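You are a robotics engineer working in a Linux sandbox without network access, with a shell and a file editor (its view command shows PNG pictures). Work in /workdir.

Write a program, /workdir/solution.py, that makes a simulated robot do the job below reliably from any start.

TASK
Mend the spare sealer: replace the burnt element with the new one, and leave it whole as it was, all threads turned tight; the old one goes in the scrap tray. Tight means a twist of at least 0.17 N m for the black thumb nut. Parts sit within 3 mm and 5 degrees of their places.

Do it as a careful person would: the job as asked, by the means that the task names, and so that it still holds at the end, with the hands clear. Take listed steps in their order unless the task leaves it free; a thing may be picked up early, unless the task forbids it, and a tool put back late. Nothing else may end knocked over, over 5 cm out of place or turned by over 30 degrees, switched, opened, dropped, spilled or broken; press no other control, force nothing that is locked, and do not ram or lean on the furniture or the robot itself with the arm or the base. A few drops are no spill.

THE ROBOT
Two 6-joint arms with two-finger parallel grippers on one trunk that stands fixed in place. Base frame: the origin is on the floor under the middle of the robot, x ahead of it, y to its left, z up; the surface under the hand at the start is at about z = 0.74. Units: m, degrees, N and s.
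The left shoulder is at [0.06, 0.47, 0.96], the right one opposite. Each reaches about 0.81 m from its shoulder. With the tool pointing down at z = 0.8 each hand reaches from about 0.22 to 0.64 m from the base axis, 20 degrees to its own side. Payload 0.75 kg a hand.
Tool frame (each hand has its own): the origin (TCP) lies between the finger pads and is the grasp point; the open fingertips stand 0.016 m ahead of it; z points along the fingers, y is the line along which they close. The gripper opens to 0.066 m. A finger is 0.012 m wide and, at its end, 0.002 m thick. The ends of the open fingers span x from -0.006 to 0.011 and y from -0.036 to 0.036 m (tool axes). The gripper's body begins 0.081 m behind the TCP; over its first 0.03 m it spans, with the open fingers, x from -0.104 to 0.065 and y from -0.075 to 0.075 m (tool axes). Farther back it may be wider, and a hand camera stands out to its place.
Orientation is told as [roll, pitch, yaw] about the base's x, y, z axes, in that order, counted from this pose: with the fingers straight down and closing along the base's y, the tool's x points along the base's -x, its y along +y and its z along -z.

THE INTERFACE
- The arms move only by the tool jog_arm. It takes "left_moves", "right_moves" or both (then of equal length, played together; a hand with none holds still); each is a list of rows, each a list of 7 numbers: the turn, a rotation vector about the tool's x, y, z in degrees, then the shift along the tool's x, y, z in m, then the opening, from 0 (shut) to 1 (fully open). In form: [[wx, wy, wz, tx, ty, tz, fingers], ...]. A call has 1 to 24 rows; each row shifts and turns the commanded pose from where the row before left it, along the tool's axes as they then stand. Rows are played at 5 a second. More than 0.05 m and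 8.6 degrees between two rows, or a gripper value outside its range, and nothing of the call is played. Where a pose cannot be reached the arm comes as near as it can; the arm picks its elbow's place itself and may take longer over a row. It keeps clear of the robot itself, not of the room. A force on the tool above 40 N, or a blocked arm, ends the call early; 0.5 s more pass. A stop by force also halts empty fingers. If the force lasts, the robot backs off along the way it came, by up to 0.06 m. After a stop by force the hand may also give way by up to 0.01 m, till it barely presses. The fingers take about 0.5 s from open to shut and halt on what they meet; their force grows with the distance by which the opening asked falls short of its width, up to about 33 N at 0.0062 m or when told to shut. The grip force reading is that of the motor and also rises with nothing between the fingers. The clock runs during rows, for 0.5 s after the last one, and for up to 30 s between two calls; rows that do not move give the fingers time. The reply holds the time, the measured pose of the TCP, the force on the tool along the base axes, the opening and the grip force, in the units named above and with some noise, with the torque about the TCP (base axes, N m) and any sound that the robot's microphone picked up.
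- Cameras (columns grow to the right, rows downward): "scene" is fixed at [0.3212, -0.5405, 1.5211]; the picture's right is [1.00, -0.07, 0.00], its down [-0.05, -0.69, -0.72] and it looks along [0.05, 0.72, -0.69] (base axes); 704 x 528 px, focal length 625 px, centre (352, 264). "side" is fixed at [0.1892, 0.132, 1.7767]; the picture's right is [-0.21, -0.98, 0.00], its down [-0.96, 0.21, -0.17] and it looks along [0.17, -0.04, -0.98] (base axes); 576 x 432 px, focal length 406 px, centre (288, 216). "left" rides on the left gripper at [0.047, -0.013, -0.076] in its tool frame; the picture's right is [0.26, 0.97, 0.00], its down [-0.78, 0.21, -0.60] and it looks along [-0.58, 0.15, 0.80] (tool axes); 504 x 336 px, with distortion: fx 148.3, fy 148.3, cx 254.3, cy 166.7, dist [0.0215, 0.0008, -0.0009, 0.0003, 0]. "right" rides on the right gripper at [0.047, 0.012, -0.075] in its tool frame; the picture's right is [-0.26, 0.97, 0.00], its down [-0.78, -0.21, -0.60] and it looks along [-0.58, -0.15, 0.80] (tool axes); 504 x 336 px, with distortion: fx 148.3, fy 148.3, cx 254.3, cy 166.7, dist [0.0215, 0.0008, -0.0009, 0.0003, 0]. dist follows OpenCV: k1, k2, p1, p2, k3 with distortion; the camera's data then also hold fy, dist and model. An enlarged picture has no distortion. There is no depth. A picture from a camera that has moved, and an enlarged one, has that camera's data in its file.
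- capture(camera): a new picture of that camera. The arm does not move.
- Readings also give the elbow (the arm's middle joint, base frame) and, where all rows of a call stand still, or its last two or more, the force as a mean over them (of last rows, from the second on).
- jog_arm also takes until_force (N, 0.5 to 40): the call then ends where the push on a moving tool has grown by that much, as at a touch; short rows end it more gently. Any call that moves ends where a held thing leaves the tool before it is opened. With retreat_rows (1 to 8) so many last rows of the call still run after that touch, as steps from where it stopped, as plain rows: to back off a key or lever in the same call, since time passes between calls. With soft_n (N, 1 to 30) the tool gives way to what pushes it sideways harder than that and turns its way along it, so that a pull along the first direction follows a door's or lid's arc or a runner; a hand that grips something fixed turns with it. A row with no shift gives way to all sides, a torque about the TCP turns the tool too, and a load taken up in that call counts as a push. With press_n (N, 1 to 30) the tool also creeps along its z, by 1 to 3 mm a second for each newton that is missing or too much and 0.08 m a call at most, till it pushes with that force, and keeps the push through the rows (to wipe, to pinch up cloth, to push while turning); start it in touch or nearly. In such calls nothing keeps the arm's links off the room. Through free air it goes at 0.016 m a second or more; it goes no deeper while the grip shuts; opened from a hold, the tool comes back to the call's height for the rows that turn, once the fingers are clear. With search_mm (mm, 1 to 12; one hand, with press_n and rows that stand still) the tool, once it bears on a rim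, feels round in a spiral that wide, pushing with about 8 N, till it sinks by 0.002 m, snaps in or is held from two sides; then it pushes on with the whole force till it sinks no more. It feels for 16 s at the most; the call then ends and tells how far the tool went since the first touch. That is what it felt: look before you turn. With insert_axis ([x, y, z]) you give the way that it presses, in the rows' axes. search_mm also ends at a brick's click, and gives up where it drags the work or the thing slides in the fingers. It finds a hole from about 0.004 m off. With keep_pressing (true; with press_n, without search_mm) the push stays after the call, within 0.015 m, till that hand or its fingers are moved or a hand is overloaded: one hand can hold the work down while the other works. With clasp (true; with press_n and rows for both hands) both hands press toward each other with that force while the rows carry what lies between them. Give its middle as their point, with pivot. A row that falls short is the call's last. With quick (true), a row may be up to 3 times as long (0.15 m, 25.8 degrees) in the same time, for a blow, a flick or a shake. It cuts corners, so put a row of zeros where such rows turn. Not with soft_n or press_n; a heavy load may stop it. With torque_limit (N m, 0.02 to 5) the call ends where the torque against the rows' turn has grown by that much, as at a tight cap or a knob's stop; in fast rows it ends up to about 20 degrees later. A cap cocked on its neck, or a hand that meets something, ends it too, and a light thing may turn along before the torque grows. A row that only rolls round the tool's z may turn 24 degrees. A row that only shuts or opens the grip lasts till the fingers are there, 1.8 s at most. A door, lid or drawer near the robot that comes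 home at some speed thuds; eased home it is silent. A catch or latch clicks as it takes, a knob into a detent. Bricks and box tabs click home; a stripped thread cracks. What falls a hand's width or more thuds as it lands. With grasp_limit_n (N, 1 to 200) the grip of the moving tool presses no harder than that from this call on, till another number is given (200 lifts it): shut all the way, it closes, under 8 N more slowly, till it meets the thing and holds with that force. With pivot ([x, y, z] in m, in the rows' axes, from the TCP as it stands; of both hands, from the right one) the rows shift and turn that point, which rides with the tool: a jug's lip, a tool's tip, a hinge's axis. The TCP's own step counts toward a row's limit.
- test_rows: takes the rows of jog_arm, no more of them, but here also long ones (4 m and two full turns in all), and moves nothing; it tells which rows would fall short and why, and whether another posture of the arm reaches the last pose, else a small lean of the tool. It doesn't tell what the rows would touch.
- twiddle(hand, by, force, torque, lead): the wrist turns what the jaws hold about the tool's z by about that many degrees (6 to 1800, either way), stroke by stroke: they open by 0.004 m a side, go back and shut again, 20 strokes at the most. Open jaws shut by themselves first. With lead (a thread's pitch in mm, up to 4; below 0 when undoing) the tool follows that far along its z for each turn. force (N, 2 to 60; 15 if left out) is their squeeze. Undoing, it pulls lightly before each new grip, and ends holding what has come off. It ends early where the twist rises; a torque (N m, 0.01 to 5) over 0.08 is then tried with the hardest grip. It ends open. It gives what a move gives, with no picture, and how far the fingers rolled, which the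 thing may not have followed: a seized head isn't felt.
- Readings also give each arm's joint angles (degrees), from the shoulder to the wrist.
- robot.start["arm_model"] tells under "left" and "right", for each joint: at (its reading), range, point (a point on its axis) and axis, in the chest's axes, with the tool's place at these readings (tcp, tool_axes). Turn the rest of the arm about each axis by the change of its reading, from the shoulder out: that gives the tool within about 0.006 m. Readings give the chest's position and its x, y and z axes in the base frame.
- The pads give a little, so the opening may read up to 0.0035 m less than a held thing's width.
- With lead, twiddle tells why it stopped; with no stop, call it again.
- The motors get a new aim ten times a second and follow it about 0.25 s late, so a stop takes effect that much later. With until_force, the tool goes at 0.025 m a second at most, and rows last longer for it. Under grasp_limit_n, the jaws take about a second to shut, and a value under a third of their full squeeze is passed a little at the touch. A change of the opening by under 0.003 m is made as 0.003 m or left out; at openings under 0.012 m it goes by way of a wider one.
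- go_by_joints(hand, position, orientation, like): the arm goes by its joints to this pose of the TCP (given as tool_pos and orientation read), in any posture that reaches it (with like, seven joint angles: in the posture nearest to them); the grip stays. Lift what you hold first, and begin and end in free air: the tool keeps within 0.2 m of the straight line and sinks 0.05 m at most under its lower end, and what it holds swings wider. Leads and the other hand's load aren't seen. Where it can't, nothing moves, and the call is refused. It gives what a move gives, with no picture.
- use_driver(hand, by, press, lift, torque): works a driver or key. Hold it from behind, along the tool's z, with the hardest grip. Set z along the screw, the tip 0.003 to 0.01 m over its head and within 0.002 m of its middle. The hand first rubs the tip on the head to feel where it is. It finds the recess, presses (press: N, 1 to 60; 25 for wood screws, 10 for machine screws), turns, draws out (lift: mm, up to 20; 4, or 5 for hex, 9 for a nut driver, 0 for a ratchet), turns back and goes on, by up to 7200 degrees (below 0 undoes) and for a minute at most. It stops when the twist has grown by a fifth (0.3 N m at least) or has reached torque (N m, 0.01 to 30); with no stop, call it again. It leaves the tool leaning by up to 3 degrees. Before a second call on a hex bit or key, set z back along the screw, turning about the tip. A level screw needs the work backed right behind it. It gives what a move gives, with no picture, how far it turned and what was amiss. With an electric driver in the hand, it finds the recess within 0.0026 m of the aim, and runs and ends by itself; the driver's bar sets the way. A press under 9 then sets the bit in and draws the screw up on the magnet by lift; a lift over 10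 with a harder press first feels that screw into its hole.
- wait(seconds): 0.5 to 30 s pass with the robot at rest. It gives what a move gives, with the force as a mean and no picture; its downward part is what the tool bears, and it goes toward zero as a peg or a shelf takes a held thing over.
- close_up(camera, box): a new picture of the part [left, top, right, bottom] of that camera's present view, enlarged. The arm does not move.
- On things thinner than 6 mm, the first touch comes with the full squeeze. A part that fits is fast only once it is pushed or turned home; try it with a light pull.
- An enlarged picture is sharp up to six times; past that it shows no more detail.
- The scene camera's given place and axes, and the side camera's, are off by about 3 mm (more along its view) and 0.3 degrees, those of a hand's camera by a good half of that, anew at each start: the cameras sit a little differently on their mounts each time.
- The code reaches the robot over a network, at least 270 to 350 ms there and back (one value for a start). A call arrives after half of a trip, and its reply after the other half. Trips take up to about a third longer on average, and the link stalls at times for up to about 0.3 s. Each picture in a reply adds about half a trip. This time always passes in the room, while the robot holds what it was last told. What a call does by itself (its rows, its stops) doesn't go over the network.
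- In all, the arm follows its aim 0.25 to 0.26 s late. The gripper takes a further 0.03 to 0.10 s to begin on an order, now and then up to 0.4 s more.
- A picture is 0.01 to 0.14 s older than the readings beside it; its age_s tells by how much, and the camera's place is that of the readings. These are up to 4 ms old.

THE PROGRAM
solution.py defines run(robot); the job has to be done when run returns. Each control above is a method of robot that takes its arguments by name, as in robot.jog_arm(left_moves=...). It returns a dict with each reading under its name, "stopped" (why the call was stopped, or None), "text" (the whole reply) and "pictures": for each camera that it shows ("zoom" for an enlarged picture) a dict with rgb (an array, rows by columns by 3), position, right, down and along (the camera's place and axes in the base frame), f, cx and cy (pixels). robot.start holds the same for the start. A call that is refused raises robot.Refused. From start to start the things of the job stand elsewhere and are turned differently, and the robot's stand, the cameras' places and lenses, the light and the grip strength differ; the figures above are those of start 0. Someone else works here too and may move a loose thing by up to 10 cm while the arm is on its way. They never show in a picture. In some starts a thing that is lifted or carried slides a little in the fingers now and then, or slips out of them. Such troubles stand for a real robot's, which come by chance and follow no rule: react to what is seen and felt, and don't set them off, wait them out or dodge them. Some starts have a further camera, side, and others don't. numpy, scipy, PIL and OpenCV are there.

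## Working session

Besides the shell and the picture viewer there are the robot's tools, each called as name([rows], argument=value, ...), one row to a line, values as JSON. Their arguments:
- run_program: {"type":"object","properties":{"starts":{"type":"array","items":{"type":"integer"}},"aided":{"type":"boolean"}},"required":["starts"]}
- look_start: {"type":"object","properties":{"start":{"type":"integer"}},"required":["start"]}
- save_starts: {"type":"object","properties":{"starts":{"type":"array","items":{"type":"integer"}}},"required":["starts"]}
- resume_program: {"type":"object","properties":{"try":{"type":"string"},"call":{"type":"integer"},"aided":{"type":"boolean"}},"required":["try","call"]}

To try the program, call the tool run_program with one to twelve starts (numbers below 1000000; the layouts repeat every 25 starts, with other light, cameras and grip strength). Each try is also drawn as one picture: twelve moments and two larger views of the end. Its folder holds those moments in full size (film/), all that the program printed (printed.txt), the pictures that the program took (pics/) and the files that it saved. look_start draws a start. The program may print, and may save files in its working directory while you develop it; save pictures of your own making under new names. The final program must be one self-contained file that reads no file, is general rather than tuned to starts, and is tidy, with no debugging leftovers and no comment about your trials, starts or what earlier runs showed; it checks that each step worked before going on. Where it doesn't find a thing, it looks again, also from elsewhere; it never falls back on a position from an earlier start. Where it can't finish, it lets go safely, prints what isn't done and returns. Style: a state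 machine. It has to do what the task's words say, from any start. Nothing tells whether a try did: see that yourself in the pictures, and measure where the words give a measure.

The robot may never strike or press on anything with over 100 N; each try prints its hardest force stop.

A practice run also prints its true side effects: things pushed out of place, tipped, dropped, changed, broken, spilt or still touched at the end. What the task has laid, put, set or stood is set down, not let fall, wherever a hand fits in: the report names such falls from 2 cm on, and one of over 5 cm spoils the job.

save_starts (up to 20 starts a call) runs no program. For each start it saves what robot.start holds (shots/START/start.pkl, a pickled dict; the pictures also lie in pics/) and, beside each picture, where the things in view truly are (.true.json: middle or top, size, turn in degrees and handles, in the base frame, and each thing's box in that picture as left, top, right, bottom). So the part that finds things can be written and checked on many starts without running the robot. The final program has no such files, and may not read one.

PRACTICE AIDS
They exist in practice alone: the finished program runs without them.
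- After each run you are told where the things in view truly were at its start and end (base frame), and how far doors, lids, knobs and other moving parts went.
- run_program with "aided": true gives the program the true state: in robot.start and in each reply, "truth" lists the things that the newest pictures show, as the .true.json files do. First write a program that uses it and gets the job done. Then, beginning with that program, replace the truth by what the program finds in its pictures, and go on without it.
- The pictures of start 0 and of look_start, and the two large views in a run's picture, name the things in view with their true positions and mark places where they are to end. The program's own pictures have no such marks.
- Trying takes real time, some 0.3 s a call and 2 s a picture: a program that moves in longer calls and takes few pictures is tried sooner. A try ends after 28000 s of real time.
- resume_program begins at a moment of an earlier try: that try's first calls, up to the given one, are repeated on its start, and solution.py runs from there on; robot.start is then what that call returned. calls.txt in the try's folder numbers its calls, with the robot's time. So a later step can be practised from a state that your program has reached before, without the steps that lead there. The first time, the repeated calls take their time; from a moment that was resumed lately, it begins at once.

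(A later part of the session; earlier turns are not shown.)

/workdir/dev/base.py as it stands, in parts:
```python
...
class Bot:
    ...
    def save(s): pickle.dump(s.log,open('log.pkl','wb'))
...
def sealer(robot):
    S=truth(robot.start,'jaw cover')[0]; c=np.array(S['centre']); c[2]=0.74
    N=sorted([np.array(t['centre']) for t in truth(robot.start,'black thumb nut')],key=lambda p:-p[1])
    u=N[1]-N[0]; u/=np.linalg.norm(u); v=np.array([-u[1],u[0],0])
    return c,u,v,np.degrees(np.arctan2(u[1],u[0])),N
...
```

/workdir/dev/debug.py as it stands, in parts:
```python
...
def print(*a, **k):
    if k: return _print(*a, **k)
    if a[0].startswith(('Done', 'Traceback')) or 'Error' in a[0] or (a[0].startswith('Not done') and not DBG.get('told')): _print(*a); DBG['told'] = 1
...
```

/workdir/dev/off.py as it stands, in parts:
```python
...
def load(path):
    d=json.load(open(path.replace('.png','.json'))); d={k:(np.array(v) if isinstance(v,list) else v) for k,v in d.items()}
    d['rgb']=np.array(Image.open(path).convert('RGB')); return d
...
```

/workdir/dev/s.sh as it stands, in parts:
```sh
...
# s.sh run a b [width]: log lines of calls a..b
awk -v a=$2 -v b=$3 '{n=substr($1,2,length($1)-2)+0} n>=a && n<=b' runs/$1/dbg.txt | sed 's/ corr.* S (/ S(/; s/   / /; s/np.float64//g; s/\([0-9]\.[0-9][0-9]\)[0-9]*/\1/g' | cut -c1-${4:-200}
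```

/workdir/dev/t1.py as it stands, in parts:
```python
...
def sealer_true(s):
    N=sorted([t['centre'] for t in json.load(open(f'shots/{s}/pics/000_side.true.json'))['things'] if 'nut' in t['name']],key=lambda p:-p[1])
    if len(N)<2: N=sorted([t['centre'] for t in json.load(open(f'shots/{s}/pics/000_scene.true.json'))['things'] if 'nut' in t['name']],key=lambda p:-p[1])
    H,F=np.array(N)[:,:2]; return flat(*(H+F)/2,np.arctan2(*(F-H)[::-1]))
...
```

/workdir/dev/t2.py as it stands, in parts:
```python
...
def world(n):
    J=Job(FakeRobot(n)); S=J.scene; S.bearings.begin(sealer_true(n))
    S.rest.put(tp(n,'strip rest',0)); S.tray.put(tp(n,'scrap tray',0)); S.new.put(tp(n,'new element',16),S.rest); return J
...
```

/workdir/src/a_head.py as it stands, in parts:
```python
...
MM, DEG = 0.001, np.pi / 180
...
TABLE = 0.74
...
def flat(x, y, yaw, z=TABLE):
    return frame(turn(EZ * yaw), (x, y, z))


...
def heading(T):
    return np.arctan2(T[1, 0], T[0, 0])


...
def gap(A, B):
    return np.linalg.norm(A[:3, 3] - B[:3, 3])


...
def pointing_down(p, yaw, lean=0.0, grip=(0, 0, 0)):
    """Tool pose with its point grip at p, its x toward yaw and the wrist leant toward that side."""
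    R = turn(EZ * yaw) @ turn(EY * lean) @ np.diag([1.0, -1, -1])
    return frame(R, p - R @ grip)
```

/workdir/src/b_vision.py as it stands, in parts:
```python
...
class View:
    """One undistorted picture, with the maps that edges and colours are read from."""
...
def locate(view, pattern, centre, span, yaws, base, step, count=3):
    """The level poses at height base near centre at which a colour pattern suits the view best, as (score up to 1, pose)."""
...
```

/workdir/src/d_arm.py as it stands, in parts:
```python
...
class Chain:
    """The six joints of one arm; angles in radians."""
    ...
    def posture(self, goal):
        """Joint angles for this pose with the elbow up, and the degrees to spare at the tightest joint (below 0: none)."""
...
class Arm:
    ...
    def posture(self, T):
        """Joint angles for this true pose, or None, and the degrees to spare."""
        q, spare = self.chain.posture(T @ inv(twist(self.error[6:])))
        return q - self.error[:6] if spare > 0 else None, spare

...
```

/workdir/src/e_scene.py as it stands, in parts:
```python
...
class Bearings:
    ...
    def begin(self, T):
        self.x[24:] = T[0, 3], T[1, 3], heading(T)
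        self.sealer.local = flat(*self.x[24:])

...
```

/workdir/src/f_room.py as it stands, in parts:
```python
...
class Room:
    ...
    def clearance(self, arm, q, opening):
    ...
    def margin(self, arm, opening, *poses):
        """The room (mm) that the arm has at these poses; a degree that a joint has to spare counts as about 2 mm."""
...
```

View /workdir/start0/pics/000_scene.png

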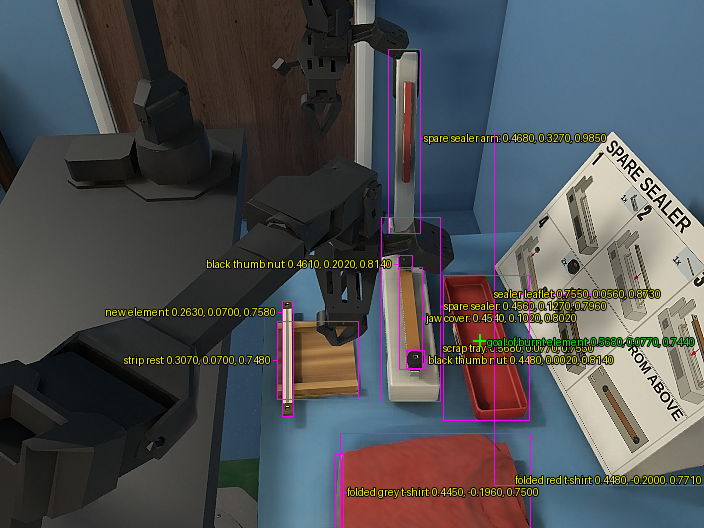

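```bash
cd /workdir && cat dev/t2.py dev/snap.py; cat > /tmp/h.py <<'E'
exec(open('/workdir/dev/t2.py').read())
names={}
for n in range(12):
    for f in glob.glob(f'shots/{n}/pics/*.true.json'):
        J=json.load(open(f)); J=J if isinstance(J,list) else J.get('things',J)
        for t in J: names.setdefault(t['name'],{})[n]=t
for k,v in names.items():
    C=np.array([t.get('centre',t.get('top',t.get('middle'))) for t in v.values()]); print(k,len(v),C.min(0),C.max(0),list(v.values())[0].get('size'))
for n in range(12):
    s=pickle.load(open(f'shots/{n}/start.pkl','rb')); S=sealer_true(n)
    f=sorted(glob.glob(f'runs/021_start{n}/snap*.pkl'))
    e=[(a['error'][:6]/DEG).round(1) for a in pickle.load(open(f[-1],'rb'))['arms']] if f else []
    print(n,s['left_tool_pos'],s['right_tool_pos'],(S[:2,3]/MM).round(),round(heading(S)/DEG),'side' in s['pictures'],*e)
c=Chain(s,'left'); print(c.range/DEG)
E
python /tmp/h.py
```

```text
exec(open('/workdir/dev/t1.py').read())
for f in('d_arm','e_scene','f_room','g_job'): exec(open(f'/workdir/src/{f}.py').read())
class FakeRobot:
    def go_by_joints(s,**k): return {}
    def __init__(s,n): s.start=pickle.load(open(f'shots/{n}/start.pkl','rb'))
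def tp(s,name,dz):
    for c in('side','scene'):
        for t in json.load(open(f'shots/{s}/pics/000_{c}.true.json'))['things']:
            if t['name']==name and 'centre' in t: return flat(*t['centre'][:2],(t['yaw']%180-180)*DEG,TABLE+dz*MM)
def world(n):
    J=Job(FakeRobot(n)); S=J.scene; S.bearings.begin(sealer_true(n))
    S.rest.put(tp(n,'strip rest',0)); S.tray.put(tp(n,'scrap tray',0)); S.new.put(tp(n,'new element',16),S.rest); return J
np.set_printoptions(precision=1,suppress=True,linewidth=200)
exec(open('/workdir/dev/t2.py').read())
def restore(run,n):
    d=pickle.load(open(f'{run}/snap{n:04d}.pkl','rb')); job=Job(FakeRobot(0)); s=job.scene; T=[s.sealer,s.rest,s.tray]+s.parts; H=[None]+job.arms+T
    st=pickle.load(open(sorted(glob.glob('runs/*_'+run.split('_')[-1]+'/start.pkl'))[-1],'rb')); state=dict(job.link.state,arm_model=st['arm_model'])
    state.update(pickle.load(open(run+'/log.pkl','rb'))[0][0][3])
    for a in job.arms: a.chain=Chain(state,a.hand)
    s.bearings.x,s.bearings.P,s.bearings.seen_at=d['x'],d['P'],d['seen']
    for t,(h,l) in zip(T,d['things']): t.holder,t.local=H[h],l
    for a,v in zip(job.arms,d['arms']): a.__dict__.update(v); a.load=H[v['load']]
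    job.tasks=[(H[a],H[b]) for a,b in d['tasks']] if 'tasks' in d else job.tasks[len(job.tasks)-d['left']:]; job.arm=job.arms[d['arm']]; return job
spare sealer 12 [ 0.4 -0.1  0.8] [0.5 0.1 0.8] [0.3, 0.072, 0.112]
new element 12 [ 0.3 -0.1  0.8] [0.3 0.1 0.8] [0.218, 0.014, 0.005]
jaw cover 12 [ 0.4 -0.1  0.8] [0.5 0.1 0.8] [0.218, 0.02, 0.009]
black thumb nut 12 [ 0.4 -0.2  0.8] [0.5 0.  0.8] [0.025, 0.024, 0.014]
scrap tray 12 [ 0.5 -0.1  0.8] [0.6 0.1 0.8] [0.27, 0.075, 0.026]
spare sealer arm 12 [0.4 0.1 1. ] [0.5 0.3 1. ] None
strip rest 12 [ 0.3 -0.1  0.7] [0.3 0.2 0.7] [0.14, 0.12, 0.016]
folded red t-shirt 12 [ 0.4 -0.4  0.8] [ 0.5 -0.1  0.8] [0.215, 0.244, 0.021]
folded grey t-shirt 12 [ 0.4 -0.4  0.8] [ 0.5 -0.1  0.8] [0.215, 0.244, 0.021]
sealer leaflet 2 [ 0.7 -0.2  0.9] [0.8 0.1 0.9] [0.42, 0.193, 0.265]
yellow t-shirt 5 [ 0.3 -0.6  0.8] [ 0.5 -0.4  0.8] None
burnt element 2 [0.5 0.1 0.8] [0.5 0.1 0.8] [0.218, 0.014, 0.005]
0 [0.3333, 0.2524, 1.0593] [0.3476, -0.0496, 0.9696] [454. 102.] -94 True [-1.2 -0.1  0.1  0.9  0.5 -1. ] [-1.  -1.   1.7  4.7 -3.5  0.2]
1 [0.3231, 0.145, 1.0403] [0.3034, -0.1827, 1.0813] [450. -35.] -98 True [-1.  -1.   1.4  3.4 -0.6 -0.6] [-1.6 -0.3  0.4  3.5  1.2 -2.1]
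2 [0.3087, 0.1745, 1.0906] [0.3306, -0.1213, 0.9946] [475.  62.] -87 True [ 0.9  0.4 -0.3 -2.7  1.5 -1. ] [ 0.5 -0.   0.1 -0.8  0.7 -0.4]
3 [0.3477, 0.2333, 1.072] [0.3314, -0.1192, 1.0032] [472.  52.] -72 True [ 1.4  0.8 -1.  -3.5  0.2  2.4] [ 1.6  0.4 -0.3 -5.3 -0.6  2.6]
4 [0.3381, 0.0957, 0.9699] [0.328, -0.2598, 1.0888] [ 480. -100.] -80 True [-0.4  0.2 -0.3  1.  -0.7  0.8] [ 0.6  0.1  0.1 -2.  -1.2  0.1]
5 [0.3155, 0.1599, 1.0595] [0.2802, -0.066, 1.0556] [470.  57.] -91 True [-0.6 -0.1  0.2  2.6  0.2  1.9] [-1.6 -0.4  0.9  3.   0.7 -2.1]
6 [0.3462, 0.0658, 0.9696] [0.4301, -0.2973, 1.0174] [476. -82.] -102 True [-1.2 -0.3  0.5  1.5 -0.5 -0.5] [ 0.2  0.   0.  -0.4 -1.9 -0.7]
7 [0.3973, 0.244, 1.0179] [0.3324, -0.1178, 1.0395] [468.  48.] -89 True [-0.9 -0.   0.1  1.3  1.5 -1.7] [ 0.1 -0.1 -0.1  1.2 -0.4 -0.8]
8 [0.3457, 0.3004, 1.0814] [0.3434, -0.0753, 0.9995] [434.  90.] -78 True
9 [0.3046, 0.2871, 1.0554] [0.3431, -0.0795, 1.0304] [486. 124.] -79 True [-0.4  0.1 -0.   0.7 -0.1 -1.1] [-0.5 -0.3  1.   1.8 -1.4  3. ]
10 [0.3554, 0.2214, 1.0724] [0.2809, -0.0659, 1.0482] [471.  94.] -75 True [-0.6 -0.2  0.3  0.6  0.8 -0.6] [-0.7 -0.3  0.4  2.8 -0.7  0.3]
11 [0.3389, 0.0979, 0.9698] [0.3512, -0.2262, 1.0067] [466. -94.] -91 True [-0.6  0.   0.6  1.4 -3.2 -1.9] [-1.4 -0.2 -0.2  2.7 -0.9  1.8]
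[[-175.  175.]
 [-104.   70.]
 [   2.  178.]
 [-175.  175.]
 [-105.  126.]
 [-175.  175.]]
```

```bash
cd /workdir && cat > /tmp/h.py <<'E'
exec(open('/workdir/dev/t2.py').read())
for n in range(12):
    J=world(n); R=J.room; a,b=J.arms
    print(n,'start',[round(R.clearance(x,x.aim,66)/MM) for x in J.arms],[[round(R.margin(a,66,pointing_down(np.array([x,y,z]),np.pi+d*DEG))) for d in (0,-45,-90,45,90)] for x,y,z in ((.26,.44,1),(.22,.44,1),(.22,.52,1),(.22,.58,1),(.24,.44,.92))])
J=world(8);R=J.room; a,b=J.arms
for S in (flat(.42,.15,-70*DEG),flat(.42,.1,-70*DEG),flat(.43,.13,-74*DEG)):
    J.scene.bearings.begin(S)
    print([[round(R.margin(a,66,pointing_down(np.array([x,y,z]),np.pi+d*DEG))) for d in (0,-45,-90,45,90)] for x,y,z in ((.26,.44,1),(.22,.44,1),(.22,.52,1),(.22,.58,1),(.2,.34,1),(.24,.44,.92))])
t=time.time()
for i in range(100): R.clearance(a,a.aim,66)
print((time.time()-t)*10,'ms'); t=time.time()
for i in range(100): a.posture(a.home)
print((time.time()-t)*10,'ms')
E
python /tmp/h.py
```

```text
0 start [97, 213] [[94, 94, 94, 94, 94], [87, 87, 87, 87, 87], [88, 88, 88, 88, 88], [93, 93, 93, 93, 93], [70, 70, 70, 70, 70]]
1 start [77, 277] [[94, 94, 94, 94, 94], [87, 87, 87, 87, 87], [88, 88, 88, 88, 88], [93, 93, 93, 93, 93], [70, 70, 70, 70, 70]]
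2 start [144, 219] [[86, 90, 94, 94, 94], [87, 87, 87, 87, 87], [88, 88, 88, 88, 88], [93, 93, 93, 93, 93], [70, 70, 70, 70, 70]]
3 start [18, 226] [[64, 33, 77, 61, 81], [78, 62, 87, 87, 87], [88, 88, 88, 88, 88], [93, 93, 93, 93, 93], [70, 58, 70, 70, 70]]
4 start [2, 295] [[94, 94, 94, 94, 94], [87, 87, 87, 87, 87], [88, 88, 88, 88, 88], [93, 93, 93, 93, 93], [70, 70, 70, 70, 70]]
5 start [137, 243] [[94, 94, 94, 94, 94], [87, 87, 87, 87, 87], [88, 88, 88, 88, 88], [93, 93, 93, 93, 93], [70, 70, 70, 70, 70]]
6 start [77, 262] [[94, 94, 94, 94, 94], [87, 87, 87, 87, 87], [88, 88, 88, 88, 88], [93, 93, 93, 93, 93], [70, 70, 70, 70, 70]]
7 start [28, 255] [[94, 94, 94, 94, 94], [87, 87, 87, 87, 87], [88, 88, 88, 88, 88], [93, 93, 93, 93, 93], [70, 70, 70, 70, 70]]
8 start [6, 231] [[18, 7, 34, 30, 34], [37, 46, 65, 70, 65], [88, 79, 88, 88, 88], [93, 93, 93, 93, 93], [36, 28, 70, 64, 70]]
9 start [84, 254] [[44, 66, 72, 88, 72], [84, 87, 87, 87, 87], [88, 88, 88, 88, 88], [93, 93, 93, 93, 93], [67, 70, 70, 70, 70]]
10 start [54, 237] [[23, 25, 47, 49, 47], [54, 64, 83, 87, 83], [88, 88, 88, 88, 88], [93, 93, 93, 93, 93], [47, 47, 70, 70, 70]]
11 start [20, 242] [[94, 94, 94, 94, 94], [87, 87, 87, 87, 87], [88, 88, 88, 88, 88], [93, 93, 93, 93, 93], [70, 70, 70, 70, 70]]
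[[0, 0, 0, 0, 0], [0, 10, 1, 27, 1], [44, 6, 53, 34, 54], [88, 53, 64, 82, 91], [30, 50, 51, 21, 51], [0, 0, 15, 7, 15]]
[[14, 0, 13, 0, 12], [15, 0, 32, 14, 32], [81, 44, 59, 73, 83], [93, 93, 93, 93, 93], [3, 33, 32, 9, 32], [28, 0, 33, 28, 33]]
[[0, 0, 0, 13, 0], [4, 29, 32, 50, 32], [66, 37, 82, 65, 82], [93, 79, 93, 93, 93], [41, 73, 70, 45, 70], [4, 11, 33, 32, 33]]
0.6795954704284668 ms
0.8897733688354492 ms
```

```bash
cd /workdir && python -c "
from PIL import Image
im=Image.new('RGB',(704+576,528*2))
for i,n in enumerate((8,9)):
    im.paste(Image.open(f'shots/{n}/pics/000_scene.png'),(0,528*i)); im.paste(Image.open(f'shots/{n}/pics/000_side.png'),(704,528*i))
im.save('/tmp/a.png')"
```

```text
(no output)
```

View /tmp/a.png

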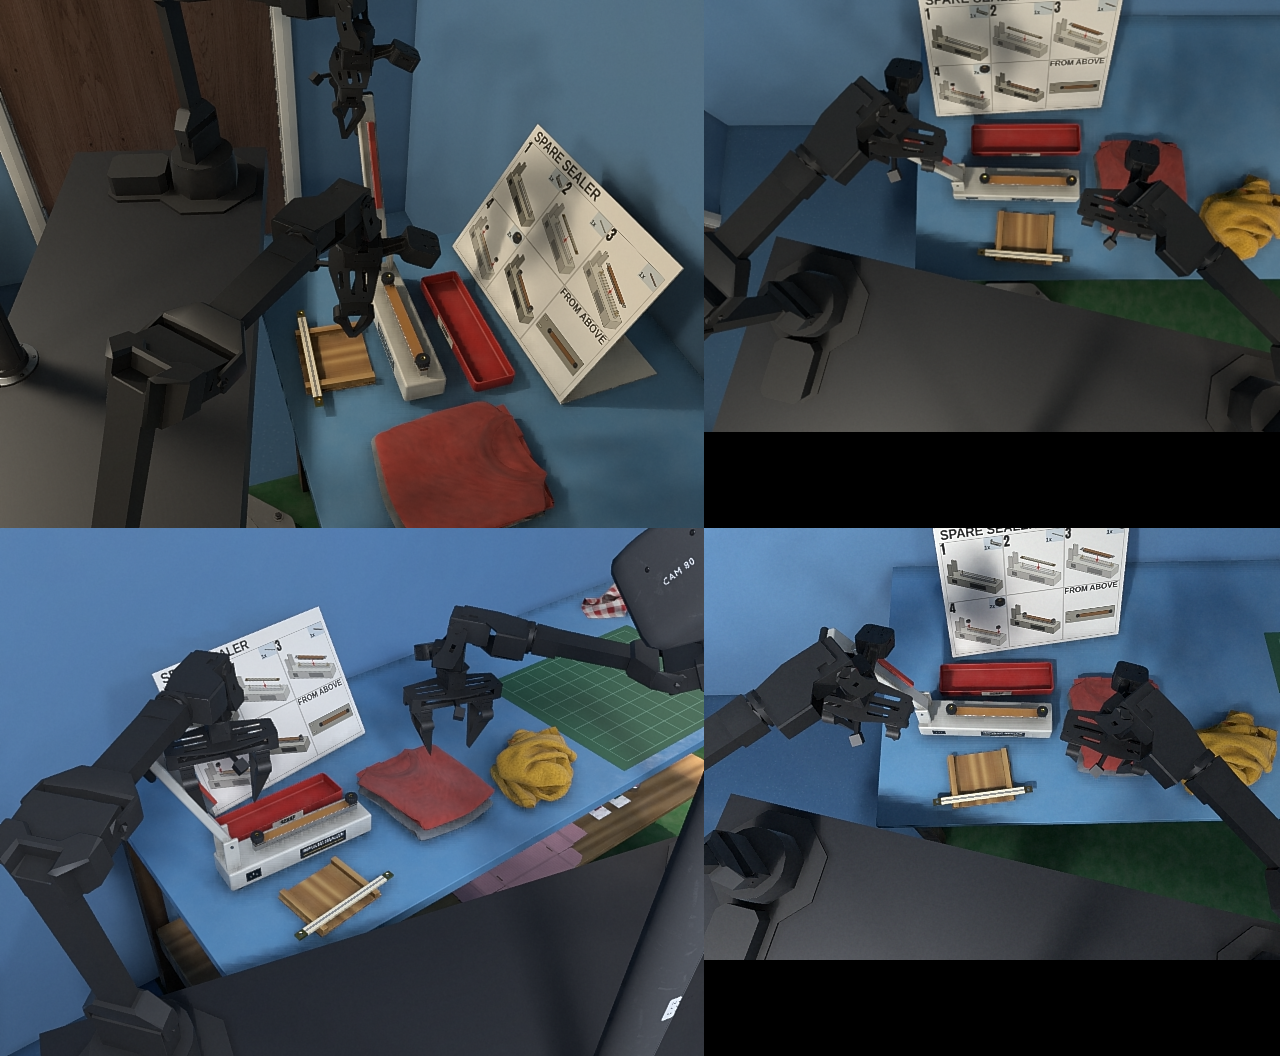

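```bash
cd /workdir && cat > /tmp/h.py <<'E'
exec(open('/workdir/dev/t2.py').read())
for n in range(12):
    J=world(n); s=J.link.robot.start; S=sealer_true(n); out=[]
    for c in ('scene','side'):
        f=locate(View(s['pictures'][c]),J.scene.sealer.pattern,(.45,0),.28,-np.pi/2+np.arange(-40,41,2)*DEG,TABLE,.004)
        out.append(f'{f[0][0]:.2f} {gap(f[0][1],S)/MM:.0f}mm {(heading(f[0][1])-heading(S))/DEG:.0f}')
    print(n,np.array(s['pictures']['scene']['position'])/MM,np.array(s['pictures']['side']['position'])/MM,out)
E
python /tmp/h.py; python - <<'E'
from PIL import Image
import glob
im=Image.new('RGB',(4*400,3*300))
for n in range(12):
    f=sorted(glob.glob(f'/workdir/runs/021_start{n}/pics/*_zoom.png'),key=lambda f:int(f.split('/')[-1].split('_')[0]))[0]
    im.paste(Image.open(f).resize((400,300)),(400*(n%4),300*(n//4)))
im.save('/tmp/a.png')
E
```

```text
0 [ 321.2 -540.5 1521.1] [ 189.2  132.  1776.7] ['0.81 10mm -0', '0.64 2mm 4']
1 [  23.7 -942.7 1607.9] [ 251.   125.4 1750.6] ['0.75 12mm -0', '0.76 5mm -0']
2 [ 438.6 -598.6 1465.9] [ 104.8 -169.5 2073.8] ['0.86 9mm 1', '0.67 4mm 1']
3 [ 322.9 -689.4 1416.9] [ 287.9  -58.4 1777.6] ['0.76 25mm 0', '0.72 2mm 0']
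4 [ 793.7 -514.7 1565.1] [  96.6  -85.7 1749.5] ['0.71 7mm 0', '0.75 2mm 0']
5 [  215.8 -1043.2  1566.7] [ 260.2   75.8 1805.3] ['0.77 9mm 1', '0.80 4mm 1']
6 [ 733.2 -529.9 1551.4] [ 192.1 -135.  1775.5] ['0.73 2mm 2', '0.75 3mm 0']
7 [ 759.1 -260.9 1605.8] [  80.5   53.8 1716. ] ['0.72 4mm -1', '0.75 4mm -1']
8 [ 302.5 -764.5 1738.3] [ 163.2  115.6 1756.7] ['0.77 4mm 0', '0.70 7mm 0']
9 [-490.7  411.  1707.6] [  72.4   40.  1742.9] ['0.58 4mm -1', '0.71 4mm -1']
10 [ 182.1 -436.1 1528. ] [  88.6  -18.8 2068.9] ['0.79 6mm -1', '0.74 5mm 1']
11 [ 620.2  480.  1539.1] [ 249.3   69.  1772.9] ['0.76 4mm 1', '0.69 2mm 1']
```

View /tmp/a.png

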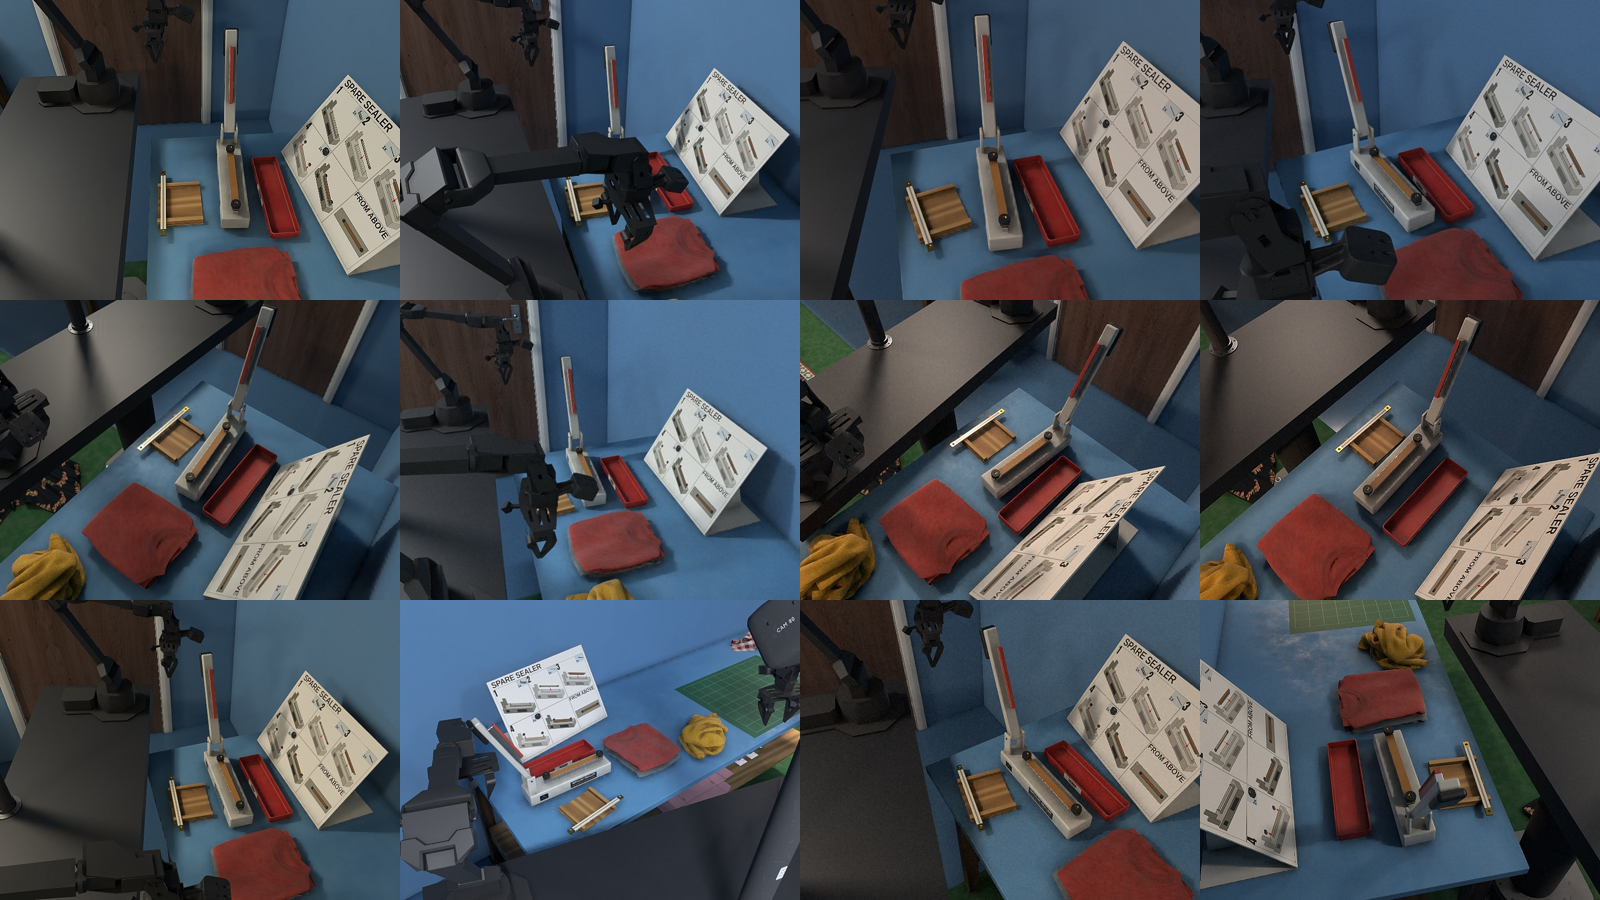

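```bash
cd /workdir && for n in 0 1 2 3 4 5 6 9 10 11; do echo "== $n: $(grep -E '\] (fit|fitted) |TROUBLE' runs/021_start$n/dbg.txt | sed 's/np.float64//g; s/[()]//g; s/\([0-9]\.[0-9]\)[0-9]*/\1/g; s/^\[[0-9]*\] //; s/fitted \(.*\)/=> \1 ;/; s/^fit //' | tr '\n' '|')"; done; for n in 0 1 2 3 4 5 6 9 10 11; do grep -E 'tighten .* False' runs/021_start$n/dbg.txt | awk '{printf "%s z%s r%s | ", $3,$6,$10}'; echo; done
```

```text
== 0: TROUBLE the strip rest is not where it was|TROUBLE the strip rest is not where it was|TROUBLE the new element could not be lined up with its studs|TROUBLE the new element could not be lined up with its studs|TROUBLE the new element could not be lined up with its studs|TROUBLE the strip rest is not where it was|TROUBLE the strip rest is not where it was|TROUBLE the strip rest is not where it was|0.5 0.2|=> 0.6, 0.2 ;|1.4 0.9|=> 0.6, -0.0 ;|0.2 5.1|=> 0.4, 5.5 ;|0.1 5.0|=> 0.4, 5.5 ;|
== 1: TROUBLE the strip rest is not where it was|TROUBLE the sealer is not where it was|TROUBLE the strip rest is not where it was|TROUBLE the strip rest is not where it was|TROUBLE the scrap tray is not where it was|1.4 1.7|TROUBLE the new element does not lie right on the sealer|1.6 1.7|=> 0.8, 0.2 ;|1.0 7.4|1.0 7.3|1.1 7.3|=> 0.7, 0.2 ;|0.1 5.9|=> 0.5, 5.4 ;|0.3 5.0|=> 0.2, 5.3 ;|
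== 2: TROUBLE the strip rest is not where it was|TROUBLE the strip rest is not where it was|0.1 -0.1|TROUBLE the new element does not lie right on the sealer|1.5 0.7|=> 0.7, 0.8 ;|0.7 0.1|=> 1.1, -0.0 ;|0.5 5.4|=> 0.5, 5.3 ;|0.5 11.0|TROUBLE the front nut did not go onto its studs|0.4 10.5|TROUBLE the front nut did not go onto its studs|0.3 6.1|=> 0.7, 6.4 ;|
== 3: TROUBLE the strip rest is not where it was|TROUBLE the scrap tray is not where it was|TROUBLE the burnt element is not where it was|3.3 3.1|TROUBLE the new element did not go onto its studs|1.8 7.4|1.7 7.5|1.8 7.2|TROUBLE the new element does not lie right on the sealer|0.7 0.2|=> 0.6, 0.1 ;|0.8 1.2|=> 0.9, 0.1 ;|0.5 4.9|=> 0.5, 5.5 ;|0.4 11.3|TROUBLE the front nut did not go onto its studs|1.0 6.2|=> 1.1, 5.1 ;|TROUBLE the right hand was out of reach|
== 4: TROUBLE the strip rest is not where it was|0.5 -0.0|=> 0.7, 0.8 ;|0.3 -0.0|=> 0.2, -0.0 ;|0.1 5.3|=> 0.5, 5.7 ;|0.3 5.0|=> 0.5, 5.2 ;|
== 5: TROUBLE the burnt element is not where it was|8.6 0.0|TROUBLE the new element did not go onto its studs|7.4 0.0|TROUBLE the new element did not go onto its studs|6.3 0.0|TROUBLE the new element did not go onto its studs|0.2 -0.0|TROUBLE the new element does not lie right on the sealer|0.2 -0.0|=> 0.1, 0.1 ;|0.4 0.1|=> 0.7, 0.2 ;|0.4 4.8|=> 0.2, 5.1 ;|0.3 5.5|=> 0.4, 5.8 ;|
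== 6: TROUBLE the strip rest is not where it was|TROUBLE the sealer is not where it was|TROUBLE the strip rest is not where it was|1.0 15.9|TROUBLE the new element did not go onto its studs|0.4 0.1|TROUBLE the new element does not lie right on the sealer|1.1 0.0|=> 0.8, 0.0 ;|TROUBLE the right hand was stopped in row 9 right hand: the held thing left the tool; the commanded pose is now the measured one|TROUBLE the right hand was stopped in row 9 right hand: the held thing left the tool; the commanded pose is now the measured one|1.3 -0.2|=> 0.7, -0.0 ;|0.4 5.4|=> 0.4, 5.6 ;|TROUBLE the front nut is not where it was|1.3 10.7|TROUBLE the front nut did not go onto its studs|0.9 8.3|1.0 4.1|=> 0.8, 4.0 ;|
== 9: TROUBLE the strip rest is not where it was|0.7 0.4|=> 0.8, 1.2 ;|0.6 1.1|=> 0.6, -0.0 ;|0.2 4.8|=> 0.3, 5.3 ;|0.2 4.3|=> 0.2, 5.7 ;|
== 10: TROUBLE the strip rest is not where it was|TROUBLE the strip rest is not where it was|0.5 0.1|=> 0.8, 0.8 ;|0.6 0.2|=> 0.6, 0.0 ;|0.1 5.6|=> 0.1, 5.4 ;|0.4 5.8|=> 0.4, 6.1 ;|
== 11: 0.5 1.5|=> 0.7, 0.2 ;|1.2 0.9|=> 1.1, -0.0 ;|0.3 5.5|=> 0.3, 5.5 ;|0.3 5.4|=> 0.5, 5.7 ;|
5.94 z68.05 r0.018 | 6.02 z68.00 r-0.004 | 5.83 z67.36 r-0.074 | 6.09 z66.98 r0.040 | 
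5.83 z66.14 r0.037 | 5.92 z66.15 r-0.027 | 5.83 z66.75 r-0.091 | 6.02 z66.67 r-0.010 | 
5.94 z67.65 r-0.005 | 6.06 z67.33 r0.000 | 5.87 z66.70 r0.036 | 6.04 z66.57 r0.030 | 
5.90 z67.48 r-0.002 | 5.94 z67.39 r-0.045 | 1.53 z66.37 r0.024 | 1.67 z66.39 r-0.038 | 
5.92 z66.98 r0.072 | 5.95 z67.17 r-0.174 | 5.83 z67.34 r0.001 | 6.04 z67.11 r-0.001 | 
5.90 z67.66 r-0.067 | 5.99 z67.46 r0.046 | 5.83 z67.25 r-0.070 | 6.06 z66.74 r0.029 | 
5.83 z66.32 r-0.057 | 5.99 z66.17 r-0.039 | 5.83 z66.79 r-0.010 | 6.06 z66.73 r-0.080 | 
5.94 z68.44 r-0.095 | 6.02 z68.85 r-0.096 | 5.73 z66.36 r0.018 | 6.02 z66.29 r-0.064 | 
5.94 z69.28 r0.006 | 6.06 z69.18 r0.069 | 5.90 z66.60 r-0.064 | 5.99 z66.30 r-0.237 | 
5.83 z67.02 r-0.056 | 5.99 z67.18 r0.093 | 5.83 z67.38 r-0.089 | 6.09 z67.12 r-0.010 | 
```

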